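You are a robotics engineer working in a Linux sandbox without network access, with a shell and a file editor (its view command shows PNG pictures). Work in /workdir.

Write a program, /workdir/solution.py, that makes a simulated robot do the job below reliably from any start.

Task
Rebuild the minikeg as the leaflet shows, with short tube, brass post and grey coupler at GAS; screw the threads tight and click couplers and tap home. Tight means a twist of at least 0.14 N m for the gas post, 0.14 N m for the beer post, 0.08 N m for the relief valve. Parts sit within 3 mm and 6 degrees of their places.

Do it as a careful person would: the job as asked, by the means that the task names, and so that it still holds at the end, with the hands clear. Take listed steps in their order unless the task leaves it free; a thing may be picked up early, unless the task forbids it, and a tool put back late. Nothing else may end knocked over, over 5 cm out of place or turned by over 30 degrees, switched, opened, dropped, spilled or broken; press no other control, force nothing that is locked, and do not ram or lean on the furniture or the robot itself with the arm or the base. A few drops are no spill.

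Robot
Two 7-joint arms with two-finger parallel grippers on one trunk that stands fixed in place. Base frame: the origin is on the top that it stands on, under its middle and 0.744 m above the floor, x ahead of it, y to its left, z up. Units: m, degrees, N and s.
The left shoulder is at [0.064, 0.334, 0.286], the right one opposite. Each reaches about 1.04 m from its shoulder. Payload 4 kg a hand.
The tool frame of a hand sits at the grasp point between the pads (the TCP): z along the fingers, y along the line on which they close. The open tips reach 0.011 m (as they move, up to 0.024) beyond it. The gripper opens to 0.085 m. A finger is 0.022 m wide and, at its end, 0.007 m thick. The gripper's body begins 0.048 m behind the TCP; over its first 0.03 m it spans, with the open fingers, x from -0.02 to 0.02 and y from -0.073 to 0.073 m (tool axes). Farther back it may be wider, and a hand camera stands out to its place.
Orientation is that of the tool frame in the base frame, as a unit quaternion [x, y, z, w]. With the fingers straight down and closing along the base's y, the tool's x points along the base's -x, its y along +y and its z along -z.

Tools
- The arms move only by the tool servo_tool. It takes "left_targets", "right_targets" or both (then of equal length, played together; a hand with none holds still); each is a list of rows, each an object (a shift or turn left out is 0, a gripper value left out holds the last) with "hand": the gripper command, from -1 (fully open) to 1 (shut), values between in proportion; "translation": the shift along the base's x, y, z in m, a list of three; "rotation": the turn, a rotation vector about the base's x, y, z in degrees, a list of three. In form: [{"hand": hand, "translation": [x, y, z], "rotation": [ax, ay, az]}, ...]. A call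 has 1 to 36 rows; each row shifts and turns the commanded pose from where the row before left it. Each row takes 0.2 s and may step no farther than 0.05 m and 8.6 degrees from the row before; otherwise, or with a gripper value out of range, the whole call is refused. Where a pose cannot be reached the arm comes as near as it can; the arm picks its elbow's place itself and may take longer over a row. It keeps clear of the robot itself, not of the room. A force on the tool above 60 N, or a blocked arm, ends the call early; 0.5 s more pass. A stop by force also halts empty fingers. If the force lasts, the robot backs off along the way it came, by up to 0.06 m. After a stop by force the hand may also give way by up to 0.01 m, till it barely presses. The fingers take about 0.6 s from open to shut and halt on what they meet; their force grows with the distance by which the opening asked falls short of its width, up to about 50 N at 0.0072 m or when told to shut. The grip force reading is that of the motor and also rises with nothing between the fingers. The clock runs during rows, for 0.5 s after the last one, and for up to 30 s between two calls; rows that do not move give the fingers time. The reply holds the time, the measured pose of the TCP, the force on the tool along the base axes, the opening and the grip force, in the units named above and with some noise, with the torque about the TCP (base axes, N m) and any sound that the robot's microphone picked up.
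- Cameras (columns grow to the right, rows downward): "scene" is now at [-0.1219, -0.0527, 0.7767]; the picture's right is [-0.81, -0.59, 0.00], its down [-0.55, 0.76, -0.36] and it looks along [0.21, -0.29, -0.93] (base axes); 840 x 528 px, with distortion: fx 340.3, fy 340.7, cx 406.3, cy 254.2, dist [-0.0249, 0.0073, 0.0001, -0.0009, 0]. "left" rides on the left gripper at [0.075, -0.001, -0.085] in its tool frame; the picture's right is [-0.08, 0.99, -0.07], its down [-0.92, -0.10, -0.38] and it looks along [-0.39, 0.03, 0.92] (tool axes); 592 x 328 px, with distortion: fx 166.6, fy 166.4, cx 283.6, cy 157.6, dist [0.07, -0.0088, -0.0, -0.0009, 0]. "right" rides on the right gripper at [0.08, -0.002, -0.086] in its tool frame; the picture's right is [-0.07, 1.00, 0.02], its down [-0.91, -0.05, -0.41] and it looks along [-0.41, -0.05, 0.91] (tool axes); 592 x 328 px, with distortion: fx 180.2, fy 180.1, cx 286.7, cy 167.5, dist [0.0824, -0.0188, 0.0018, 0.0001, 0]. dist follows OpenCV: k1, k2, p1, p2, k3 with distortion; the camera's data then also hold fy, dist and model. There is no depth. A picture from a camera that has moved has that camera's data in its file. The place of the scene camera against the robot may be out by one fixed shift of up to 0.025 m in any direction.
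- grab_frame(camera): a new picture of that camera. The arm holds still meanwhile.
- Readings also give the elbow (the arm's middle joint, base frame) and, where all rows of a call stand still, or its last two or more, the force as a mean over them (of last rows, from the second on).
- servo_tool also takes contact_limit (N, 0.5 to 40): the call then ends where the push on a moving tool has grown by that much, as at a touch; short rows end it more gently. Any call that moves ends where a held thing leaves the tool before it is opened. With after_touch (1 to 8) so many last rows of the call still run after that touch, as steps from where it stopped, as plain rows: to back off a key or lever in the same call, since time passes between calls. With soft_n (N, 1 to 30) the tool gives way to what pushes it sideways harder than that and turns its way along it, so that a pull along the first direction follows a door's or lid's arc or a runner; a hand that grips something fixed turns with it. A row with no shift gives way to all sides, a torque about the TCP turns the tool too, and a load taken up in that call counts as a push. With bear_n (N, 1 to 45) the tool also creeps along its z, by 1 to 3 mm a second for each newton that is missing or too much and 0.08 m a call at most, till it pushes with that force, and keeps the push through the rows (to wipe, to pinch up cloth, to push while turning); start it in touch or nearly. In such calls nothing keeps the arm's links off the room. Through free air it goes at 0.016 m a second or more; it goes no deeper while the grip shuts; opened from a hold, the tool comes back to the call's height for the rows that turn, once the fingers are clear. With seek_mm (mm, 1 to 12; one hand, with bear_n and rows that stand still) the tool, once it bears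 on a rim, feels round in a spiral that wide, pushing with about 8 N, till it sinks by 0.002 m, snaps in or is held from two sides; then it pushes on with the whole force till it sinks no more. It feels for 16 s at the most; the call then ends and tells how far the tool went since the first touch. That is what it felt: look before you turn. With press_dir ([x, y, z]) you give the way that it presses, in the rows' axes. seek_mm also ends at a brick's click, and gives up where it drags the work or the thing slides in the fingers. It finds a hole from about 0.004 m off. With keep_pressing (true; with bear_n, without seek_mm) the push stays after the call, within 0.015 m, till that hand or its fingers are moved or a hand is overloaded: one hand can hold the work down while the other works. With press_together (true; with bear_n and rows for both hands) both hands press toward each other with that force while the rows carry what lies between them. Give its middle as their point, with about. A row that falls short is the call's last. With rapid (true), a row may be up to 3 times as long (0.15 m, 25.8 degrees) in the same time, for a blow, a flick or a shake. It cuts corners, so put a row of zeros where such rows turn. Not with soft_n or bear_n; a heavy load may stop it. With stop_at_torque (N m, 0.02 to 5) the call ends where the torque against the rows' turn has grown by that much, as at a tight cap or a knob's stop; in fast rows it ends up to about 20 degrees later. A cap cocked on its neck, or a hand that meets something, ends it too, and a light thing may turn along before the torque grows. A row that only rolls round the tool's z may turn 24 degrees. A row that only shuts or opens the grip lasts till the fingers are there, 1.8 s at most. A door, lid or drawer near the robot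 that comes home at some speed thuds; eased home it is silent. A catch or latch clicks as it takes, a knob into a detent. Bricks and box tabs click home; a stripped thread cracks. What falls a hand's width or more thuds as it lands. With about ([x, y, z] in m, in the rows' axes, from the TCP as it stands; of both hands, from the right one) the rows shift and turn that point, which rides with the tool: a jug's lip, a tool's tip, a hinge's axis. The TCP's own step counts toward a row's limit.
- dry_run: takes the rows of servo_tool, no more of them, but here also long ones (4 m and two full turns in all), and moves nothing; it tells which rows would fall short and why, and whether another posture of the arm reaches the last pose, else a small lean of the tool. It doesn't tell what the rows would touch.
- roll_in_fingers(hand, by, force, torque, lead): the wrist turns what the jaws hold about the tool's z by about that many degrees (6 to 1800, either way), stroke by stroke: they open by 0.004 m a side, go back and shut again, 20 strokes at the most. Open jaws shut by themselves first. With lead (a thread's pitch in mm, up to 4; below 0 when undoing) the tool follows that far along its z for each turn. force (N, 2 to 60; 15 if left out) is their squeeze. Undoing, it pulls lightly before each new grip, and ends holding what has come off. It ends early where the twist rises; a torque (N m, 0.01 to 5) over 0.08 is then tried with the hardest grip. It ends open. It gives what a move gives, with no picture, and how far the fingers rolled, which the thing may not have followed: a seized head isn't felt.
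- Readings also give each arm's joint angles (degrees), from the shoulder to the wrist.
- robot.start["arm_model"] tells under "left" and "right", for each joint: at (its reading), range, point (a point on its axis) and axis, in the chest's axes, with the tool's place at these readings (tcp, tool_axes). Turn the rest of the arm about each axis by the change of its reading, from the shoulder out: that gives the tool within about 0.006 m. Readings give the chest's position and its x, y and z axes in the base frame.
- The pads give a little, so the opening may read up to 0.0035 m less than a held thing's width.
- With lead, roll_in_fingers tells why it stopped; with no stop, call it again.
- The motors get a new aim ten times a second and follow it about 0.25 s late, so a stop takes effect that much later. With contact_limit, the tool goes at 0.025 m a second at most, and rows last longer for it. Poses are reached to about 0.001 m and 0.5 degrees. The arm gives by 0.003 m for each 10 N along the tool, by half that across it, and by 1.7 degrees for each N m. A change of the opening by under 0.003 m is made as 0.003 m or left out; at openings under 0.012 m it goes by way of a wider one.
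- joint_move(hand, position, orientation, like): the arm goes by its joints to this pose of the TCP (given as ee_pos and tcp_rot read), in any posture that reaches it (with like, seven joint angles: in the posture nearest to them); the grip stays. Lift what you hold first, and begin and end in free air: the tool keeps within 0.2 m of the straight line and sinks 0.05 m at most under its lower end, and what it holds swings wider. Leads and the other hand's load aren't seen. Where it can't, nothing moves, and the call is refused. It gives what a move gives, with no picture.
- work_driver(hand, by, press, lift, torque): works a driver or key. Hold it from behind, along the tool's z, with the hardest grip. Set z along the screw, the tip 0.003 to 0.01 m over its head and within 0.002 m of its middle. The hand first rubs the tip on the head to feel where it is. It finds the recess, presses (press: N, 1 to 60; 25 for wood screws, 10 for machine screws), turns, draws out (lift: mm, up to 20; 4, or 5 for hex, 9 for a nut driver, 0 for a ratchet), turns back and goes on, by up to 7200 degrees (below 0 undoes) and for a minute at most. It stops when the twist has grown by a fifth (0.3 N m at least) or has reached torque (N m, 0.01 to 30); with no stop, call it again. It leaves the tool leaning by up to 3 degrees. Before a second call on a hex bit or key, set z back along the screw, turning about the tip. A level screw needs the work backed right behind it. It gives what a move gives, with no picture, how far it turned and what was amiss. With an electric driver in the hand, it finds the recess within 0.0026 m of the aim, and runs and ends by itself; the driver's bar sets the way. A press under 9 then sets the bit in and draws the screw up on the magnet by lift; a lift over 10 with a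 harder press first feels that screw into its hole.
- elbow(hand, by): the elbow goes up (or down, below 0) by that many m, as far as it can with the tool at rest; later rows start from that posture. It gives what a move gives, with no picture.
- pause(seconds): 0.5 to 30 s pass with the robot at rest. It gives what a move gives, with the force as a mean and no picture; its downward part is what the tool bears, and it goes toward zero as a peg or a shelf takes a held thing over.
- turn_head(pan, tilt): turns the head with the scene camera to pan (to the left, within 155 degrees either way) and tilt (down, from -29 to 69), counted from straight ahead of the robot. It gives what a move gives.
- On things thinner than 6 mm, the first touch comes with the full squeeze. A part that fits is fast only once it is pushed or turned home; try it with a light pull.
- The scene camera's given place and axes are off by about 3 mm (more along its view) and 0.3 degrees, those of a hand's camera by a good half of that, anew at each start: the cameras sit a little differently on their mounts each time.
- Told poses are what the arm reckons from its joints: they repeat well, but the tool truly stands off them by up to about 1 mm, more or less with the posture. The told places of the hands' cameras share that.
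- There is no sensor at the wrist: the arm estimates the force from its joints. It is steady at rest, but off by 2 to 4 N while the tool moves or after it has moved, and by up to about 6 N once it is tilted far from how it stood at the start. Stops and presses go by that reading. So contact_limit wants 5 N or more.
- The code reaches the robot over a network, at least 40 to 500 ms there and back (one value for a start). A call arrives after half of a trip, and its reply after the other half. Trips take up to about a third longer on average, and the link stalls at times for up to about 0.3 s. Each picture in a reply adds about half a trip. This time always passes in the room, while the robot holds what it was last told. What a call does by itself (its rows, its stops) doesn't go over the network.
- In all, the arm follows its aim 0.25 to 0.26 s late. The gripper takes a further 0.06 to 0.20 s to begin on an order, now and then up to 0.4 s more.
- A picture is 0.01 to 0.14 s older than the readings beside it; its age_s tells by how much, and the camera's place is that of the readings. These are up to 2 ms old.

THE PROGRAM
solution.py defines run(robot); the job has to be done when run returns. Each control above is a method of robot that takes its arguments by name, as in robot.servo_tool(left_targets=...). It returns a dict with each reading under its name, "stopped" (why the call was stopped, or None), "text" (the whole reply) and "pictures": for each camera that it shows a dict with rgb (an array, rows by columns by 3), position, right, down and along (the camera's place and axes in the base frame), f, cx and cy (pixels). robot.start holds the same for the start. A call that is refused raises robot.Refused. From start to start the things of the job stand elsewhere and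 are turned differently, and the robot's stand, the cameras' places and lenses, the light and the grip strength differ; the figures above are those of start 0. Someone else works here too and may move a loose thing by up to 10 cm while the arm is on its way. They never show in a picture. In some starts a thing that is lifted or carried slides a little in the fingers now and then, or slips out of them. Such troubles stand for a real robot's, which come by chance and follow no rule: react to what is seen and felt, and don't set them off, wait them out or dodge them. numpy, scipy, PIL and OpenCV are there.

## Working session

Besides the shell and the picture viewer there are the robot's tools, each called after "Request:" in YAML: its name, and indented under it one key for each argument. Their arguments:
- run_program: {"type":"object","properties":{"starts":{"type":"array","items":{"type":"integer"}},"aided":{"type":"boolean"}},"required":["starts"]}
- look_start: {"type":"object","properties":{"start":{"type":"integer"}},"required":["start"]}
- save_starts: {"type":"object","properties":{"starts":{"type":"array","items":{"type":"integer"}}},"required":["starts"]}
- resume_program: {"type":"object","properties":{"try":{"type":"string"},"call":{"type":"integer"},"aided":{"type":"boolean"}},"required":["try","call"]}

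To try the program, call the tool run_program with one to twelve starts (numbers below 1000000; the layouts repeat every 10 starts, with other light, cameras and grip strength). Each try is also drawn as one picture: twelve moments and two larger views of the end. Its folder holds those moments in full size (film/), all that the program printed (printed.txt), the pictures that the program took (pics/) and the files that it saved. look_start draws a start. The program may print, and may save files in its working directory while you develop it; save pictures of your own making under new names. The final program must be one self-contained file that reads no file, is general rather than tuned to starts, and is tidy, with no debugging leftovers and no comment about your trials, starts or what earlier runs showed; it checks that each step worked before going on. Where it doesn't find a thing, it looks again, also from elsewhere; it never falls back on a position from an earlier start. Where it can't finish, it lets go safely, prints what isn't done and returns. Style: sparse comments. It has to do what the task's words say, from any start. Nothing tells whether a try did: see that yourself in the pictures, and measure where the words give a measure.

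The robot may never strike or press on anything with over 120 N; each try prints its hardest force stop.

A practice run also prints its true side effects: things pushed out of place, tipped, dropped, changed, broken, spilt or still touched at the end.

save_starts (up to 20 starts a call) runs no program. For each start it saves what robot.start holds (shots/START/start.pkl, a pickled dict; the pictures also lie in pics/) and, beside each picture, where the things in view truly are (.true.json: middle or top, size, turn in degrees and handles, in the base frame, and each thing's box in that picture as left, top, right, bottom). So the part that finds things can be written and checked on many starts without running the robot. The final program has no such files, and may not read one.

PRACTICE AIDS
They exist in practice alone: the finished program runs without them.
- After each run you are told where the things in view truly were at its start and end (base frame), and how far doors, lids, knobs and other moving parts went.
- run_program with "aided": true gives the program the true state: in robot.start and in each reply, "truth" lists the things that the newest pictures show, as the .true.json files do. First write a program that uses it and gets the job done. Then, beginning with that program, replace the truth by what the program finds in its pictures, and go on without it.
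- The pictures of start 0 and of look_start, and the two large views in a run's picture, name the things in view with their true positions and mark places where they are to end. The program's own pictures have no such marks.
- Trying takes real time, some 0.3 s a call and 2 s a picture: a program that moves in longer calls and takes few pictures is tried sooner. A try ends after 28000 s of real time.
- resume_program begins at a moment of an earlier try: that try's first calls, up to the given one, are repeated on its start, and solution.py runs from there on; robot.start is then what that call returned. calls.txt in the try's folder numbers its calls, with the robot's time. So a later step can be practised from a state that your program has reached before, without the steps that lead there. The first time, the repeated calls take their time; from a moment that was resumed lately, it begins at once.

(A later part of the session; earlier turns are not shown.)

```bash
cd /workdir && cat src/70_handling.py
```

```text
# ---------------------------------------------------------------- taking hold of parts

# Where a part is gripped: height along its axis, width there, and how far the fingertips may reach past that point (mm).
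STANDING_GRIP = {'relief valve': (18, 20, 6), 'short tube': (43.3, 16, 4), 'long tube': (126.3, 16, 4), 'poppet': (31, 5.8, 8),
                 'gas post': (15, 26, 9), 'beer post': (15, 26, 9), 'gas coupler': (24, 28.8, 10), 'beer coupler': (24, 28.8, 10),
                 'tap': (28, 19.8, 8)}
LYING_GRIP = {'relief valve': (18, 20, 7), 'short tube': (27, 8.6, 5), 'long tube': (105, 8.6, 5), 'poppet': (19, 12, 6),
              'gas post': (16, 30, 7), 'beer post': (16, 30, 7), 'gas coupler': (14, 33, 6), 'beer coupler': (25, 28.8, 8),
              'tap': (56, 13, 5)}
SPARE_GRIPS = {'short tube': [(8, 8.6, 5)], 'long tube': [(height, 8.6, 5) for height in (12, 40, 64, 85)], 'poppet': [(35, 5.8, 4)],
               'gas post': [(41, 15.2, 7)], 'beer post': [(41, 15.2, 7)], 'tap': [(4, 10, 5)]}
SLIM, SPOUTED = ('short tube', 'long tube', 'poppet', 'tap'), ('gas coupler', 'tap')
PAD_HALF, SLACK, HOVER = 11 * MM, 14 * MM, 0.07


@dataclass
class Grip:
    """A way to hold a part: the part's pose in the tool's frame, its width between the pads, and the opening to come in with."""
    kind: str
    T: np.ndarray
    width: float
    opening: float
    cost: float

    @property
    def slant(self):
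        """Degrees between the hand and the part's axis; zero from straight above its top."""
        return degrees_between(self.T[:3, 2], -UP)

    def free_length(self):
        """How far the part's foot stands out below the fingertips."""
        return apply(inverse(self.T), [[x, 0, tip_reach(self.width)] for x in (-PAD_HALF, PAD_HALF)])[:, 2].min()

    def can_stand(self):
        """Whether the hand can stand the part on the table."""
        balls = hand_balls(self.opening)
        return self.kind not in ('long tube', 'tap') and (apply(inverse(self.T), balls[:, :3])[:, 2] - balls[:, 3]).min() > 2 * MM


def make_grips(part, options, slack, aside=0.0):
    """Grips from a band on the part, the direction of the hand's x, its lean and its cant, leaving out those too near the table.
    The band lies that far aside, toward the pads' lower corners."""
    found, floor = [], part.foot + part.buried
    for height, width, wanted, direction, lean, cant, cost in options:
        tool = from_above(apply(part.T, [0, 0, height * MM]), direction) @ spin('x', cant) @ spin('y', lean)
        tool = tool @ pose([aside * np.sign(lean), 0, 0])
        dip = np.abs(tool[2, :2]) @ [PAD_HALF, (width * MM + slack) / 2 + 7 * MM] + 1.5 * MM * (width > 15)
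        past = min(wanted * MM, (tool[2, 3] - floor - dip) / -tool[2, 2])
        if past > 1.4 * MM:
            held = inverse(tool @ pose([0, 0, past - tip_reach(width * MM)])) @ part.T
            found.append(Grip(part.kind, held, width * MM, width * MM + slack, cost + 2 * (1 - past / (wanted * MM))))
    return found


def grips(part, slack):
    """The ways to grip a resting part across its axis."""
    kind, axis = part.kind, part.T[:3, 2]
    if abs(axis[2]) < 0.7:
        return make_grips(part, [(*LYING_GRIP[kind], heading(axis) + turn, lean, 0, 0) for turn in (0, 180) for lean in range(-40, 41, 10)], slack)
    (height, width, past), leans = STANDING_GRIP[kind], (0, 15, -15, 30, -30, 45, 60)
    if axis[2] < 0:
        height, width, past, leans = min(height, LENGTH[kind] / MM - 15), 8.6 if 'tube' in kind else width, 2, (60, 70)
    turns = (0, 180) if kind in SPOUTED else range(30, 390, 60 if kind in POSTS else 30)
    return make_grips(part, [(height, width, past + 5 * ('tube' in kind and not lean), heading(part.T[:3, 0]) + turn, lean, 0, abs(lean) / 40)
                             for turn in turns for lean in leans], slack)


def awkward_grips(part):
    """Grips for a part that lies hemmed in: anywhere along it, with the hand canted or leaning far."""
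    bands = [LYING_GRIP[part.kind], *SPARE_GRIPS.get(part.kind, [])] if abs(part.T[2, 2]) < 0.7 else []
    options = [(*band, heading(part.T[:3, 2]) + turn, lean, cant, (band != bands[0]) + abs(cant) / 20 + abs(lean) / 60)
               for band in bands for turn in (0, 180) for lean in range(-60, 61, 15) for cant in range(-30, 31, 10)]
    return make_grips(part, options, SLACK / 2, 6 * MM)


def pokes():
    """Tool poses, upright or leaning, with the shut fingertips just over the origin."""
    turns = [spin('z', side) @ spin('y', lean) @ from_above(0, roll)
             for lean in (0, 15, 30, 50, 65) for side in range(0, 360, 30 if lean else 360) for roll in range(0, 360, 45)]
    return np.array([raised(T @ pose(-tip_reach(0) * UP), 2 * MM + np.abs(T[2, :2]) @ [PAD_HALF, 7 * MM]) for T in turns])


def laid_down(grip):
    """The part's orientation once the hand has tipped it on to its side."""
    axis = grip.T[:3, 2]
    lean = (np.degrees(np.arctan2(axis[2], axis[0])) + 90) % 180 - 90
    return from_above([0, 0, 0], 0) @ spin('y', lean) @ grip.T


@dataclass
class Move:
    """A way to pick a part up, and the poses in which it may be set down; none if it goes to the keg."""
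    way: Approach
    grip: Grip
    places: list = None


class Tactics:
    """Chooses the arm, the grip and, where needed, a place on the table to change the grip."""

    def __init__(self, planner):
        self.planner, self.arms, self.scene = planner, planner.arms, planner.scene
        self.misses = []

    def times_missed(self, goal):
        return sum(np.linalg.norm((goal - T)[:3, 3]) + 0.05 * np.linalg.norm((goal - T)[:3, :3]) < 0.012 for T in self.misses)

    def pickups(self, part, options, *skip):
        """Moves for the grips within reach, best first; a grip that has failed twice is left out."""
        tried = [(grip, self.times_missed(part.T @ inverse(grip.T))) for grip in options]
        moves, options = [], [replace(grip, cost=grip.cost + 3 * times) for grip, times in tried if times < 2]
        for opening in {grip.opening for grip in options}:
            alike = [grip for grip in options if grip.opening == opening]
            for arm in self.arms:
                ways = self.planner.approaches(arm, [part.T @ inverse(g.T) for g in alike], opening, HOVER, skip=[part, *skip])
                moves += [Move(way, alike[way.index]) for way in ways]
        return sorted(moves, key=lambda move: move.way.cost + move.grip.cost)

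    def setdowns(self, arm, grip, places, skip=()):
        return self.planner.approaches(arm, [T @ inverse(grip.T) for T in places], grip.opening, HOVER, grip, skip)

    def stroke(self, arm, posture, opening, seat):
        """Degrees, in whole flats of a hexagon, by which the hand is free to roll clockwise from a posture."""
        postures = posture + np.outer(np.radians(np.arange(0, 131, 10)), np.eye(7)[6]) * np.sign(arm.axes[6] @ arm.tool_axes[:, 2])
        gaps = np.minimum(*self.planner.clearance(arm, postures, opening, None, self.scene.below(seat)))
        free = (gaps > 0) & (np.abs(postures[:, 6]) < arm.high[6] - 0.1)
        return max(np.cumprod(free).sum() - 2, 0) // 6 * 60

    def fittings(self, arm, grip, seat, part=None):
        """Ways to bring a held part to its seat."""
        if grip.slant > (95 if grip.kind in SLIM else 1) or abs(grip.T[1, 2]) > 0.3:
            return []
        lowest = max(seat.home, seat.rim + 1.5 - grip.free_length() / MM) if grip.kind in SLIM else seat.home
        if lowest > min(seat.rests + 35, seat.rim - 4):
            return []
        turns = [0] if grip.kind in SPOUTED and grip.slant < 1 else range(0, 360, 15)
        goals = [seat.at(self.scene, lowest, turn) @ inverse(grip.T) for turn in turns]
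        ways, skip = [], self.scene.below(seat) + [part]
        for headroom in (30, 12):
            ways = ways or self.planner.approaches(arm, goals, grip.opening, (seat.clear + headroom - lowest) * MM, grip, skip)
        if grip.kind in TWISTS:
            strokes = [self.stroke(arm, way.posture, grip.opening, seat) for way in ways]
            ways = [replace(way, cost=way.cost + 240 / stroke) for way, stroke in zip(ways, strokes) if stroke]
        return sorted(ways, key=lambda way: way.cost)

    def spots(self, part, count=8):
        """Clear places on the table, the roomiest first."""
        points = apply(self.scene.table, disc(0.7, 0.025))
        points = points[(self.scene.inside_table(points) > 0.08) & (points[:, 0] > 0.1)]
        points[:, 2] = self.scene.table_z
        things = self.scene.obstacles([part]) + MAST + [column(arm.base, 0.2, 0.3) for arm in self.arms]
        room = np.min([o.distance(points + 0.02 * UP) for o in things] + [self.scene.inside_table(points) - 0.03], axis=0)
        reach = np.array([flat_distance(points, arm.base) for arm in self.arms])
        worth = np.minimum(room, 0.1) - 0.15 * np.abs(reach - 0.45).mean(0) - 0.03 * flat_distance(points, part.middle)
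        roomy = room > LENGTH[part.kind] / 2 + 0.02
        chosen = []
        for point in points[roomy][np.argsort(-worth[roomy])]:
            if len(chosen) < count and all(flat_distance(point, other) > 0.09 for other in chosen):
                chosen.append(point)
        return chosen

    def choose(self, part, seat):
        """The best next move for a part that has a clear path onward; awkward grips come last."""
        for options in (grips(part, SLACK), grips(part, SLACK / 2), awkward_grips(part)):
            moves = self.pickups(part, options)
            for scheme in (self.to_seat, self.to_stand, self.to_lie) if moves else ():
                for move, onward in islice(scheme(part, moves, seat), 6):
                    if any(len(self.planner.route(way.arm, move.way.hover, way.hover, move.grip.width, move.grip)) for way in onward[:3]):
                        return move
        return None

    def relief(self, things, centres, radii, shifts):
        """How much more room some balls would have among the things after each step of a push."""
        scene, track, lengths = self.scene, centres + shifts[:, None], np.linalg.norm(shifts, axis=1)
        room = np.min([o.distance(track) for o in things] + [scene.inside_table(track) - 0.03], 0) - radii
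        passable = np.cumprod(room.min(1) > min(room[0].min(), 4 * MM) - 2 * MM - 0.12 * lengths)
        tall = [scene.keg[:3, 3]] + [arm.base for arm in self.arms]
        ease = room.clip(None, 0.05).mean(1) + 0.5 * sum(flat_distance(track.mean(1), spot).clip(None, 0.2) for spot in tall)
        return (ease - ease[0] - 0.1 * lengths) * passable

    def pushes(self, part):
        """Tool poses behind a part on the table, each with its worth and the shift that pushes the part into the open."""
        balls, poses, found = part_balls(part.kind), pokes(), []
        centres, radii = apply(part.T, balls[:, :3]), balls[:, 3]
        things = self.scene.obstacles([part]) + MAST + [arm.plate for arm in self.arms]
        for angle in np.arange(0, 360, 8) + self.planner.random.uniform(0, 8):
            frame = pose(self.scene.ground(part.middle)) @ spin('z', angle)
            shifts = np.outer(np.arange(0, 0.17, 0.015), frame[:3, 0])
            along, across, _ = apply(inverse(frame), centres).T
            for offset in (0, -7 * MM, 7 * MM, 0.85 * across.min(), 0.85 * across.max()):
                met = np.abs(across - offset) < radii + 0.013
                gain = np.r_[0, self.relief(things, centres[met], radii[met], shifts[:-1])]
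                if gain.max() < 5 * MM:
                    continue
                starts = pose(apply(frame, [(along - radii)[met].min() - 0.017, offset, 0])) @ poses
                starts = starts[self.planner.hand_fits(starts, 0)]
                fits = self.planner.hand_fits(np.array([pose(shift) @ starts for shift in shifts]), 0, [part])
                found += [(gains.max() * (0.5 - start[2, 2]) / (abs(offset) + 0.03), start, shifts[gains.argmax()])
                          for start, gains in zip(starts, gain * np.cumprod(fits, 0).T) if gains.max() > 5 * MM]
        return sorted(found, key=lambda push: -push[0])

    def shoves(self, part):
        """Ways to set shut fingers behind a part, each with a different shift from there."""
        pushes, taken = self.pushes(part) if part.foot < self.scene.table_z + 0.01 and not part.buried else [], []
        for first in range(0, len(pushes), 150):
            _, starts, shifts = zip(*pushes[first:first + 150])
            ways = [way for arm in self.arms for way in self.planner.approaches(arm, starts, 0, HOVER)]
            for way in sorted(ways, key=lambda w: w.cost + w.index / 50):
                arm, shift = way.arm, shifts[way.index]
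                if any(flat_distance(shift, other) < 0.025 for other in taken):
                    continue
                steps = [pose(share * shift) @ way.goal for share in np.linspace(0, 1, 7)]
                postures, valid = arm.solve(np.array(steps + [raised(steps[-1], HOVER)]), [way.posture] * 7 + [way.hover])
                clear = valid.all() and np.min(self.planner.clearance(arm, postures, 0, None, [part])) > 0
                if clear and len(self.planner.route(arm, arm.joints, way.hover, 0, None)):
                    taken.append(shift)
                    yield way, shift

    def shove(self, part):
        """A push for a part that lies hemmed in; if possible one after which it can be gripped."""
        others = []
        for way, shift in islice(self.shoves(part), 15):
            pushed = replace(part, T=pose(shift) @ part.T)
            if self.pickups(pushed, grips(pushed, SLACK), part):
                return way, shift
            others.append((way, shift))
        if not others:
            raise Trouble('no way to pick it up')
        return others[0]

    def to_seat(self, part, moves, seat):
        """Moves that take the part straight to its seat, each with its ways there."""
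        def cost(move):
            return move.way.cost + move.grip.cost + (9 + move.grip.slant / 20) * (move.grip.slant > 1)
        found = []
        for move in sorted(moves, key=cost):
            if sum(other.way.arm is move.way.arm for other, _ in found) < 3 and (ways := self.fittings(move.way.arm, move.grip, seat, part)):
                found.append((move, ways))
        return sorted(found, key=lambda option: cost(option[0]) + option[1][0].cost)

    def reachable(self, part, places, takers):
        """Those of the places from which one of the arms can take the part with its grip."""
        good = {way.index for arm, grip in takers for way in self.setdowns(arm, grip, places, [part])}
        return [places[i] for i in sorted(good)]

    def to_stand(self, part, moves, seat):
        """Moves that stand the part where a hand can take it straight to its seat."""
        moves = [move for move in moves if move.grip.can_stand()]
        upright = [grip for grip in grips(Part(part.kind, np.eye(4)), SLACK) if grip.slant < 1]
        takers = [(arm, grip) for arm in self.arms for grip in upright[::len(upright) // 2] if moves and self.fittings(arm, grip, seat)]
        places = self.reachable(part, [pose(spot) @ spin('z', turn) for spot in self.spots(part) for turn in range(0, 360, 30)], takers)
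        for move in moves:
            if ways := self.setdowns(move.way.arm, move.grip, places, [part]):
                yield replace(move, places=places), ways

    def to_lie(self, part, moves, seat):
        """Moves that lay the part where a hand can take it with a better grip."""
        spots = self.spots(part)
        for move in moves[:12]:
            lying = Part(part.kind, part.T if abs(part.T[2, 2]) < 0.7 else laid_down(move.grip))
            lying = Part(part.kind, pose([*-lying.middle[:2], -lying.foot]) @ lying.T)
            places = [pose(spot) @ spin('z', turn) @ lying.T for spot in spots for turn in range(0, 360, 30)]
            places = [places[way.index] for way in self.setdowns(move.way.arm, move.grip, places, [part])]
            takers = [(arm, grip) for arm in self.arms for grip in grips(lying, SLACK)
                      if places and (grip.can_stand() or self.fittings(arm, grip, seat))]
            if places := self.reachable(part, places, takers):
                yield replace(move, places=places), self.setdowns(move.way.arm, move.grip, places, [part])
```

```bash
cd /workdir && cat src/80_assembly.py src/90_run.py; cat dev.py
```

```text
# ---------------------------------------------------------------- putting the keg together

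PITCH, FIRM_PUSH = 1.5, 50
SPOUT, SPOUT_WIDTH = np.array([31, 0, 30]) * MM, 7 * MM


class Assembly:
    """Takes the parts to their seats, in the leaflet's order, and makes them fast."""

    def __init__(self, survey, tactics):
        self.survey, self.tactics = survey, tactics
        self.eyes, self.arms, self.scene = survey.eyes, survey.arms, survey.scene
        self.origin, self.first_sag = None, 0.0

    def complete(self):
        rounds, troubles = Counter(), Counter()
        while self.scene.empty_seats():
            seat = self.scene.empty_seats()[0]
            rounds[seat] += 1
            if rounds[seat] > 14 or max(troubles.values(), default=0) > 4:
                raise Impasse(f'the {seat.kind} could not be fitted')
            try:
                self.advance(seat)
            except Trouble as trouble:
                print(f'Trouble with the {seat.kind}: {trouble}')
                troubles[seat, str(trouble)] += 1
                self.recover()
                with suppress(Trouble):
                    self.survey.audit()

    def advance(self, seat):
        """Fits a part, or moves it to where it can be gripped better."""
        self.survey.search()
        if seat in self.scene.fitted:
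            return
        parts = [part for part in self.scene.loose if part.kind == seat.kind]
        if not parts:
            raise Impasse(f'the {seat.kind} is not in sight')
        for part in parts:
            if move := self.tactics.choose(part, seat):
                self.pick(part, move)
                return self.set_down(move.way.arm, move.places) if move.places else self.fit(move.way.arm, seat)
        self.push_clear(parts[0])

    def push_clear(self, part):
        try:
            way, shift = self.tactics.shove(part)
            way.arm.set_opening(0)
            if self.eyes.go([way]).arm.feel(way.goal):
                way.arm.feel(pose(shift) @ way.goal)
            way.arm.rise(HOVER)
        finally:
            self.survey.doubt(part)
        self.survey.doubt(replace(part, T=pose(shift) @ part.T))

    def recover(self):
        """Leaves both hands empty and clear of things."""
        for arm in self.arms:
            with suppress(Trouble):
                foot = apply(arm.tool, arm.load.T[:3, 3] if arm.load else np.zeros(3))
                if foot[2] < 0.3:
                    in_keg = arm.load and flat_distance(foot, self.scene.keg[:3, 3]) < KEG_RADIUS
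                    arm.rise(max(0.05, 0.18 - foot[2] if in_keg else 0))
                if arm.load:
                    self.set_down(arm, [self.origin])
            with suppress(Trouble):
                if arm.load:
                    self.check_grip(arm)
                    arm.feel(raised(arm.aim, self.scene.table_z - arm.aim[2, 3]))
                    self.put_off(arm)

    def pick(self, part, move):
        arm, grip = move.way.arm, move.grip
        arm.set_opening(grip.opening)
        self.eyes.go([move.way])
        self.survey.confirm(arm, part)
        goal = part.T @ inverse(grip.T)
        arm.settle(raised(goal, HOVER))
        if arrived := arm.feel(goal):
            arm.set_opening(0)
        if not arrived or not -5 * MM < arm.opening - grip.width < 3 * MM:
            self.tactics.misses.append(goal)
            self.survey.doubt(part)
            arm.set_opening(grip.opening)
            raise Trouble('the fingers did not close on it' if arrived else 'the hand met something on its way down')
        self.scene.loose.remove(part)
        arm.load, self.origin = grip, part.T
        self.first_sag = np.clip(self.survey.sag(arm), 0, 2 * MM)
        arm.rise(HOVER)

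    def check_grip(self, arm):
        if arm.opening < 2 * MM:
            self.survey.lose(arm.tool[:3, 3])
            arm.load = None
            raise Trouble('it is no longer in the hand')

    def set_down(self, arm, places):
        self.check_grip(arm)
        ways = self.tactics.setdowns(arm, arm.load, places)
        way = self.eyes.go(sorted(ways, key=lambda w: w.cost + 2 * flat_distance(w.goal[:3, 3], arm.tool[:3, 3])))
        arm.feel(raised(way.goal, 6 * MM))
        self.put_off(arm)

    def put_off(self, arm):
        """Lets go of the held part on what is just below it."""
        arm.lower(0.016)
        grip, arm.load = arm.load, None
        self.survey.doubt(Part(grip.kind, arm.tool @ grip.T))
        arm.set_opening(grip.opening)
        arm.rise(HOVER)

    def fit(self, arm, seat):
        scene, clicks = self.scene, arm.link.clicks
        if not any(self.insert(arm, seat, self.line_up(arm, seat)) for _ in range(2)):
            raise Trouble('it does not go in')
        grip, arm.load = arm.load, None
        if seat.kind in PUSH_FITS and grip.slant > 1:
            scene.loose.append(Part(seat.kind, self.homed(seat, arm.tool @ grip.T), SINKS[seat.kind]))
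        else:
            if seat.kind in TWISTS:
                self.screw(arm, seat, grip)
            elif seat.kind in PUSH_FITS:
                self.press(arm, seat, grip, clicks)
            scene.fill(seat, self.homed(seat, arm.tool @ grip.T))
        arm.set_opening(grip.opening)
        arm.rise(HOVER)
        view = self.eyes.from_hand(arm, scene.table_z + 0.151)
        self.survey.sight_keg(view)
        self.survey.audit([view])
        if seat in scene.fitted and seat.kind in SPOUTED:
            self.align(seat)

    def homed(self, seat, T):
        """The pose of a part that is home in its seat, and turned as in T."""
        return pose(seat.at(self.scene, seat.home)[:3, 3]) @ spin('z', heading(T[:3, 0]))

    def line_up(self, arm, seat):
        """Brings the held part over its seat; gives the lowest pose to which the hand can take it."""
        scene = self.scene
        for _ in range(3):
            way = self.eyes.go(self.tactics.fittings(arm, arm.load, seat))
            self.check_grip(arm)
            target = inverse(scene.keg) @ way.goal @ arm.load.T
            slid = self.survey.sag(arm) - self.first_sag
            if slid > 1.2 * MM:
                arm.load = replace(arm.load, T=arm.load.T @ pose(-slid * UP))
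            view = self.eyes.from_hand(arm, scene.table_z + 0.151)
            if self.survey.sight_keg(view):
                return scene.keg @ target
            self.survey.follow_keg()
        raise Trouble('the keg is not where it was seen')

    def insert(self, arm, seat, target):
        """Lowers the held part into its seat, pecking round the deepest spot for the opening; tells whether it is in."""
        lowest = (target[2, 3] - self.scene.table_z) / MM
        floor, over = max(seat.rests, lowest), seat.rim + 4.5
        entry = min(seat.rim - floor, 9)

        def at(height, offset=0):
            return pose(offset + (height - lowest) * MM * UP) @ target @ inverse(arm.load.T)

        def foot():
            return ((arm.tool @ arm.load.T)[2, 3] - self.scene.table_z) / MM
        height, untried, best, deepest = seat.clear + 10, list(disc(4 * MM, 1.1 * MM)), np.zeros(3), np.inf
        for _ in range(21):
            offset = untried.pop(flat_distance(untried, best).argmin())
            arm.settle(at(height, offset))
            if arm.feel(at(over, offset)):
                arm.lower((over - seat.rim + entry) * MM, 3 * MM if seat.kind in PUSH_FITS else LIGHT_GIVE)
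            if foot() < seat.rim - entry / 2:
                if foot() > floor + 8:
                    arm.feel(at(floor + 3, offset))
                arm.lower((foot() - lowest) * MM)
                return True
            if foot() < deepest - 0.3:
                best, deepest = offset, foot()
            height = max(foot() + 2, over)
            arm.slide(at(height, offset))
        arm.settle(at(seat.clear + 10))
        return False

    def screw(self, arm, seat, grip):
        start, travel = arm.aim, seat.rests - seat.home
        stroke = max(int(self.tactics.stroke(arm, arm.joints, grip.opening, seat)), 60)
        for rolled in range(stroke, 3600, stroke):
            if stopped := arm.roll(stroke, TWISTS[seat.kind], PITCH):
                break
            arm.slide(raised(start, -min(PITCH * rolled / 360, travel - 1) * MM))
        if 'nothing' in stopped:
            self.survey.lose(start[:3, 3])
            raise Trouble('it has fallen off its thread')
        if 'twist' not in stopped or PITCH * rolled / 360 < travel - 3:
            raise Impasse(f'the {seat.kind} does not screw down tight')

    def press(self, arm, seat, grip, clicks):
        """Pushes a part till there is one more click than these: by the grip first, then with shut fingers on its top."""
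        above = raised(arm.aim, LENGTH[seat.kind] - grip.free_length() + 0.01)
        for _ in range(3):
            bottom = arm.tool[2, 3] - 0.02
            while arm.link.clicks <= clicks and arm.force < FIRM_PUSH and arm.give < 0.04 and arm.tool[2, 3] > bottom:
                arm.slide(raised(arm.aim, -1.5 * MM))
            arm.ease_off()
            arm.set_opening(grip.opening)
            if arm.link.clicks > clicks:
                return
            arm.settle(above)
            arm.set_opening(0)
        raise Impasse(f'the {seat.kind} does not click home')

    def align(self, seat):
        """Pinches a fitted part's spout between the pads, and turns it the way that the leaflet shows."""
        scene, error, opening = self.scene, 0, 0.04
        holds = [from_above(SPOUT, side) @ spin('y', lean) @ pose((5 * MM - tip_reach(SPOUT_WIDTH)) * UP)
                 for side in (0, 180) for lean in (0, 15, -15, 30, -30)]
        for _ in range(5):
            turns = np.linspace(0, error, 1 + int(abs(error) / 10))[::-1][:7]
            scene.fill(seat, seat.at(scene, seat.home, turns[0]))
            way = self.eyes.go(self.eyes.handiest(seat.at(scene, seat.home, turns[0]) @ holds, opening, 0.06))
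            arm = way.arm
            arm.set_opening(opening)
            self.survey.sight_keg(self.eyes.from_hand(arm, scene.table_z + 0.151))
            path = [seat.at(scene, seat.home, turn) @ holds[way.index] for turn in turns]
            arm.settle(raised(path[0], 0.05))
            if arm.feel(path[0]):
                arm.set_opening(0)
            pinched = abs(arm.opening - SPOUT_WIDTH) < 4 * MM
            turned = pinched and all(arm.slide(T, stop_at_torque=0.5) and arm.miss(T) < 5 * MM for T in path[1:])
            arm.set_opening(opening)
            arm.rise(0.06)
            if turned and turns[-1] == 0:
                return scene.fill(seat, seat.at(scene, seat.home))
            error = self.survey.spout_error(seat)
        print(f'The {seat.kind} may not point the right way')


def run(robot):
    link = Link(robot)
    arms, scene = [Arm(link, 'left'), Arm(link, 'right')], Scene()
    planner = Planner(arms, scene)
    survey = Survey(Eyes(link, arms, planner))
    assembly = Assembly(survey, Tactics(planner))
    try:
        survey.room()
        assembly.complete()
    except (Trouble, Impasse) as trouble:
        print(f'Stopped: {trouble}. Not fitted:', ', '.join(f'{seat.kind} ({seat.port})' for seat in scene.empty_seats()))
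        with suppress(Impasse):
            assembly.recover()
    for arm in arms:
        with suppress(Trouble, Impasse):
            survey.eyes.park(arm)
import glob, pickle, sys, os
for _f in sorted(glob.glob('/workdir/src/[1-8][0-9]_*.py')):
    exec(compile(open(_f).read(), _f, 'exec'))
def tool_of(r, h):
    T = pose(r[h + '_ee_pos']); T[:3, :3] = Rotation.from_quat(r[h + '_tcp_rot']).as_matrix(); return T
def load0(f, h):
    d = pickle.load(open(f, 'rb')); v = View(d, tool_of(d['read'], h) if h != 'scene' else None); v.d = d; return v
def overlay(v, items, at, half=45, sc=4, gamma=0.8, label='', flip=False, edges=False):
    u = v.project(np.array(at)); s = -sc if flip else sc
    M = np.array([[s, 0, sc * half - s * u[0]], [0, s, sc * half - s * u[1]]], float)
    src = v.rgb[:, :, ::-1]
    if edges:
        e = v.tensor[..., 0] + v.tensor[..., 2]; src = np.repeat((255 * e / (e + 12))[..., None], 3, 2)
    im = cv2.warpAffine(np.ascontiguousarray(src), M, (int(2 * half * sc),) * 2, flags=cv2.INTER_CUBIC)
    im = (255 * np.clip(im / 255., 0, 1) ** gamma).astype(np.uint8)
    for solids, T in items:
        _, uv, n, w, outer = v.edges_of(solids, T)
        ok = sample(v.usable, uv) > 0.9
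        for p, o, k in zip(uv @ M[:, :2].T + M[:, 2], outer, ok):
            x, y = np.round(p).astype(int)
            if 0 <= x < im.shape[1] - 1 and 0 <= y < im.shape[0] - 1: im[y:y + 1, x:x + 1] = ((0, 255, 0) if o else (255, 255, 0)) if k else (0, 0, 255)
    cv2.putText(im, label, (3, 14), 0, 0.45, (0, 255, 255), 1)
    return im
def grid(ims, n):
    ims = list(ims)
    while len(ims) % n: ims.append(ims[0] * 0)
    return np.vstack([np.hstack(ims[i:i + n]) for i in range(0, len(ims), n)])
import json
from PIL import Image
def sets(tag): return sorted(glob.glob(f'/workdir/data/{tag}_start*'), key=lambda s: int(s.split('start')[-1]))
CAMFIX = pickle.load(open('/workdir/camfix.pkl', 'rb'))
def picture_files(run):
    return [f for f in sorted(glob.glob(run + '/pics/*.png'), key=lambda f: int(os.path.basename(f).split('_')[0])) if not os.path.basename(f).startswith('000_')]
def read_picture(f):
    d = json.load(open(f[:-4] + '.json')); d['rgb'] = np.array(Image.open(f).convert('RGB')); return d
def load_set(run, want=lambda p: True, fixed=True):
    rec = pickle.load(open(run + '/rec.pkl', 'rb')); out = []
    files = picture_files(run); assert len(files) == len(rec['pics']), (len(files), len(rec['pics']))
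    for f, p in zip(files, rec['pics']):
        if not want(p): continue
        h = p['camera']; d = read_picture(f)
        v = View(d, tool_of(p['read'], h) if h != 'scene' else None); v.cam, v.tag, v.read, v.truth, v.file, v.d = h, p['tag'], p['read'], p['truth'], f, d
        v.opening = p['read'].get(h + '_gripper_width'); out.append(v)
        if h != 'scene' and fixed:
            v.T = v.tool @ CAMFIX[run[-2:], h] @ inverse(v.tool) @ v.T
            v.mask(finger_boxes(v.tool, v.opening), 0)
    return out, list(rec['truth'].values())
KIND = {'short dip tube': 'short tube', 'long dip tube': 'long tube', 'keg tap': 'tap'}
np.set_printoptions(precision=2, suppress=True, linewidth=170)
def closeups(run):
    V, truth = load_set(run, lambda p: '[' in p['tag'])
    z = [t for t in truth if t['name'] == 'party minikeg'][0]['foot_top_z'][0]
    for t in truth:
        W = [v for v in V if v.tag == t['name'] + str(t['centre'])]
        if W: yield KIND.get(t['name'], t['name']), t, W, z

class FakeRobot:
    Refused = RuntimeError
def fake(run):
    rec = pickle.load(open(run + '/rec.pkl', 'rb')); r = FakeRobot(); r.start = rec['start']; link = Link(r)
    return link, [Arm(link, 'left'), Arm(link, 'right')]
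def layout_truth(run):
    n = int(run.split('start')[-1]) % 10
    return list(pickle.load(open(glob.glob(f'/workdir/runs/00[67]_start2{n}')[0] + '/rec.pkl', 'rb'))['truth'].values())
class Sim(FakeRobot):
    """kinematic stand-in with dummy pictures"""
    def joint_move(self, hand, position, orientation, like):
        self.t += np.abs(np.array(like) - self.link.readings[hand + '_joint angles']).max() / 17 + 1
        return {'stopped': None, hand + '_ee_pos': position, hand + '_tcp_rot': orientation, hand + '_joint angles': like}
    def grab_frame(self, camera):
        p = dict(self.start['pictures'][camera]); self.t += 0.5; self.n += 1
        if camera != 'scene':
            M = tool_of(self.link.readings, camera) @ inverse(tool_of(self.start, camera))
            p['position'] = apply(M, p['position'])
            for k in ('right', 'down', 'along'): p[k] = M[:3, :3] @ p[k]
        return {'pictures': {camera: p}, 'stopped': None}
def sim(run):
    rec = pickle.load(open(run + '/rec.pkl', 'rb')); r = Sim(); r.start = rec['start']; link = r.link = Link(r); r.t = r.n = 0
    arms = [Arm(link, 'left'), Arm(link, 'right')]; scene = Scene(); planner = Planner(arms, scene); eyes = Eyes(link, arms, planner)
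    if 'scene' in rec: scene.table_z, scene.table, scene.leaflet, scene.keg = rec['scene']
    return r, eyes, rec

def load_new(run, want=lambda p: True):
    """views of an e5 data set, masked as the program would; and the scene"""
    r, eyes, rec = sim(run); files = picture_files(run); assert len(files) == len(rec['pics']); out = []
    for a in eyes.arms: a.camera_fix = rec['fix'][a.name]
    for f, p in zip(files, rec['pics']):
        if p['camera'] == 'scene' or not want(p): continue
        eyes.link.readings.update(p['read']); eyes.picture = lambda c: read_picture(f)
        v = eyes.from_hand(eyes.arms[p['camera'] == 'right'], eyes.scene.table_z); v.tag, v.truth, v.file = p['tag'], p['truth'], f; out.append(v)
    return out, eyes.scene
def load_closeups(run):
    V, scene = load_new(run, lambda p: '[' in p['tag']); scene.blocks = [Obstacle(*b) for b in pickle.load(open(run + '/blocks.pkl', 'rb'))]
    for t in layout_truth(run):
        W = [v for v in V if v.tag == t['name'] + str(t['centre'])]
        if W and 'block' not in t['name']: yield KIND.get(t['name'], t['name']), t, W, scene
def staged(run):
    r, eyes, rec = sim(run); scene = eyes.scene; scene.blocks = [Obstacle(*b) for b in pickle.load(open(run + '/blocks.pkl', 'rb'))]
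    F = pickle.load(open('/workdir/fits0.pkl', 'rb')) + pickle.load(open('/workdir/fits1.pkl', 'rb'))
    for f in F:
        if f[0] == run:
            if f[1] == f[2]: scene.loose.append(Part(f[1], f[3], f[4]))
            else:
                t = [t for t in layout_truth(run) if t['name'] == f[1]][0]; scene.loose.append(Part(f[1], pose([*t['centre'][:2], scene.table_z]) @ resting(f[1], 90, 0)))
    for a in eyes.arms: eyes.park(a)
    return r, eyes

class Replay:
    """pictures of a run logged by src/log.py"""
    def __init__(self, run):
        self.run = run; self.r, self.eyes, self.rec = sim(run); self.scene = self.eyes.scene; self.files = picture_files(run); self.pics = self.rec['pics'][:len(self.files)]
    def state(self, i):
        p, sc, e = self.pics[i], self.scene, self.eyes
        e.link.readings.update(p['read']); sc.table_z, sc.table, sc.leaflet, sc.keg = p['scene']; sc.blocks = [Obstacle(*b) for b in p['blocks']]
        sc.loose = [Part(*q) for q in p['loose']]; sc.fitted = {STEPS[q[0] if len(q) == 2 else k]: q[1] if len(q) == 2 else inverse(sc.keg) @ q[1] for k, q in enumerate(p['fitted'])}
        for a in e.arms: a.camera_fix = p['fix'][a.name]; a.load = p['load'][a.name] and Grip(**p['load'][a.name])
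        return p
    def view(self, i, level=None, fix_from=None):
        p = self.state(i); e = self.eyes; e.picture = lambda c: read_picture(self.files[i])
        if fix_from is not None:
            for a in e.arms: a.camera_fix = self.pics[fix_from]['fix'][a.name]
        if p['camera'] == 'scene':
            self.r.turn_head = lambda **k: {}; v = e.from_head(0)
        else: v = e.from_hand(e.arms[p['camera'] == 'right'], self.scene.table_z if level is None else level)
        v.p = p; return v
    def find(self, tag): return [i for i, p in enumerate(self.pics) if p['tag'].endswith(tag)]
```

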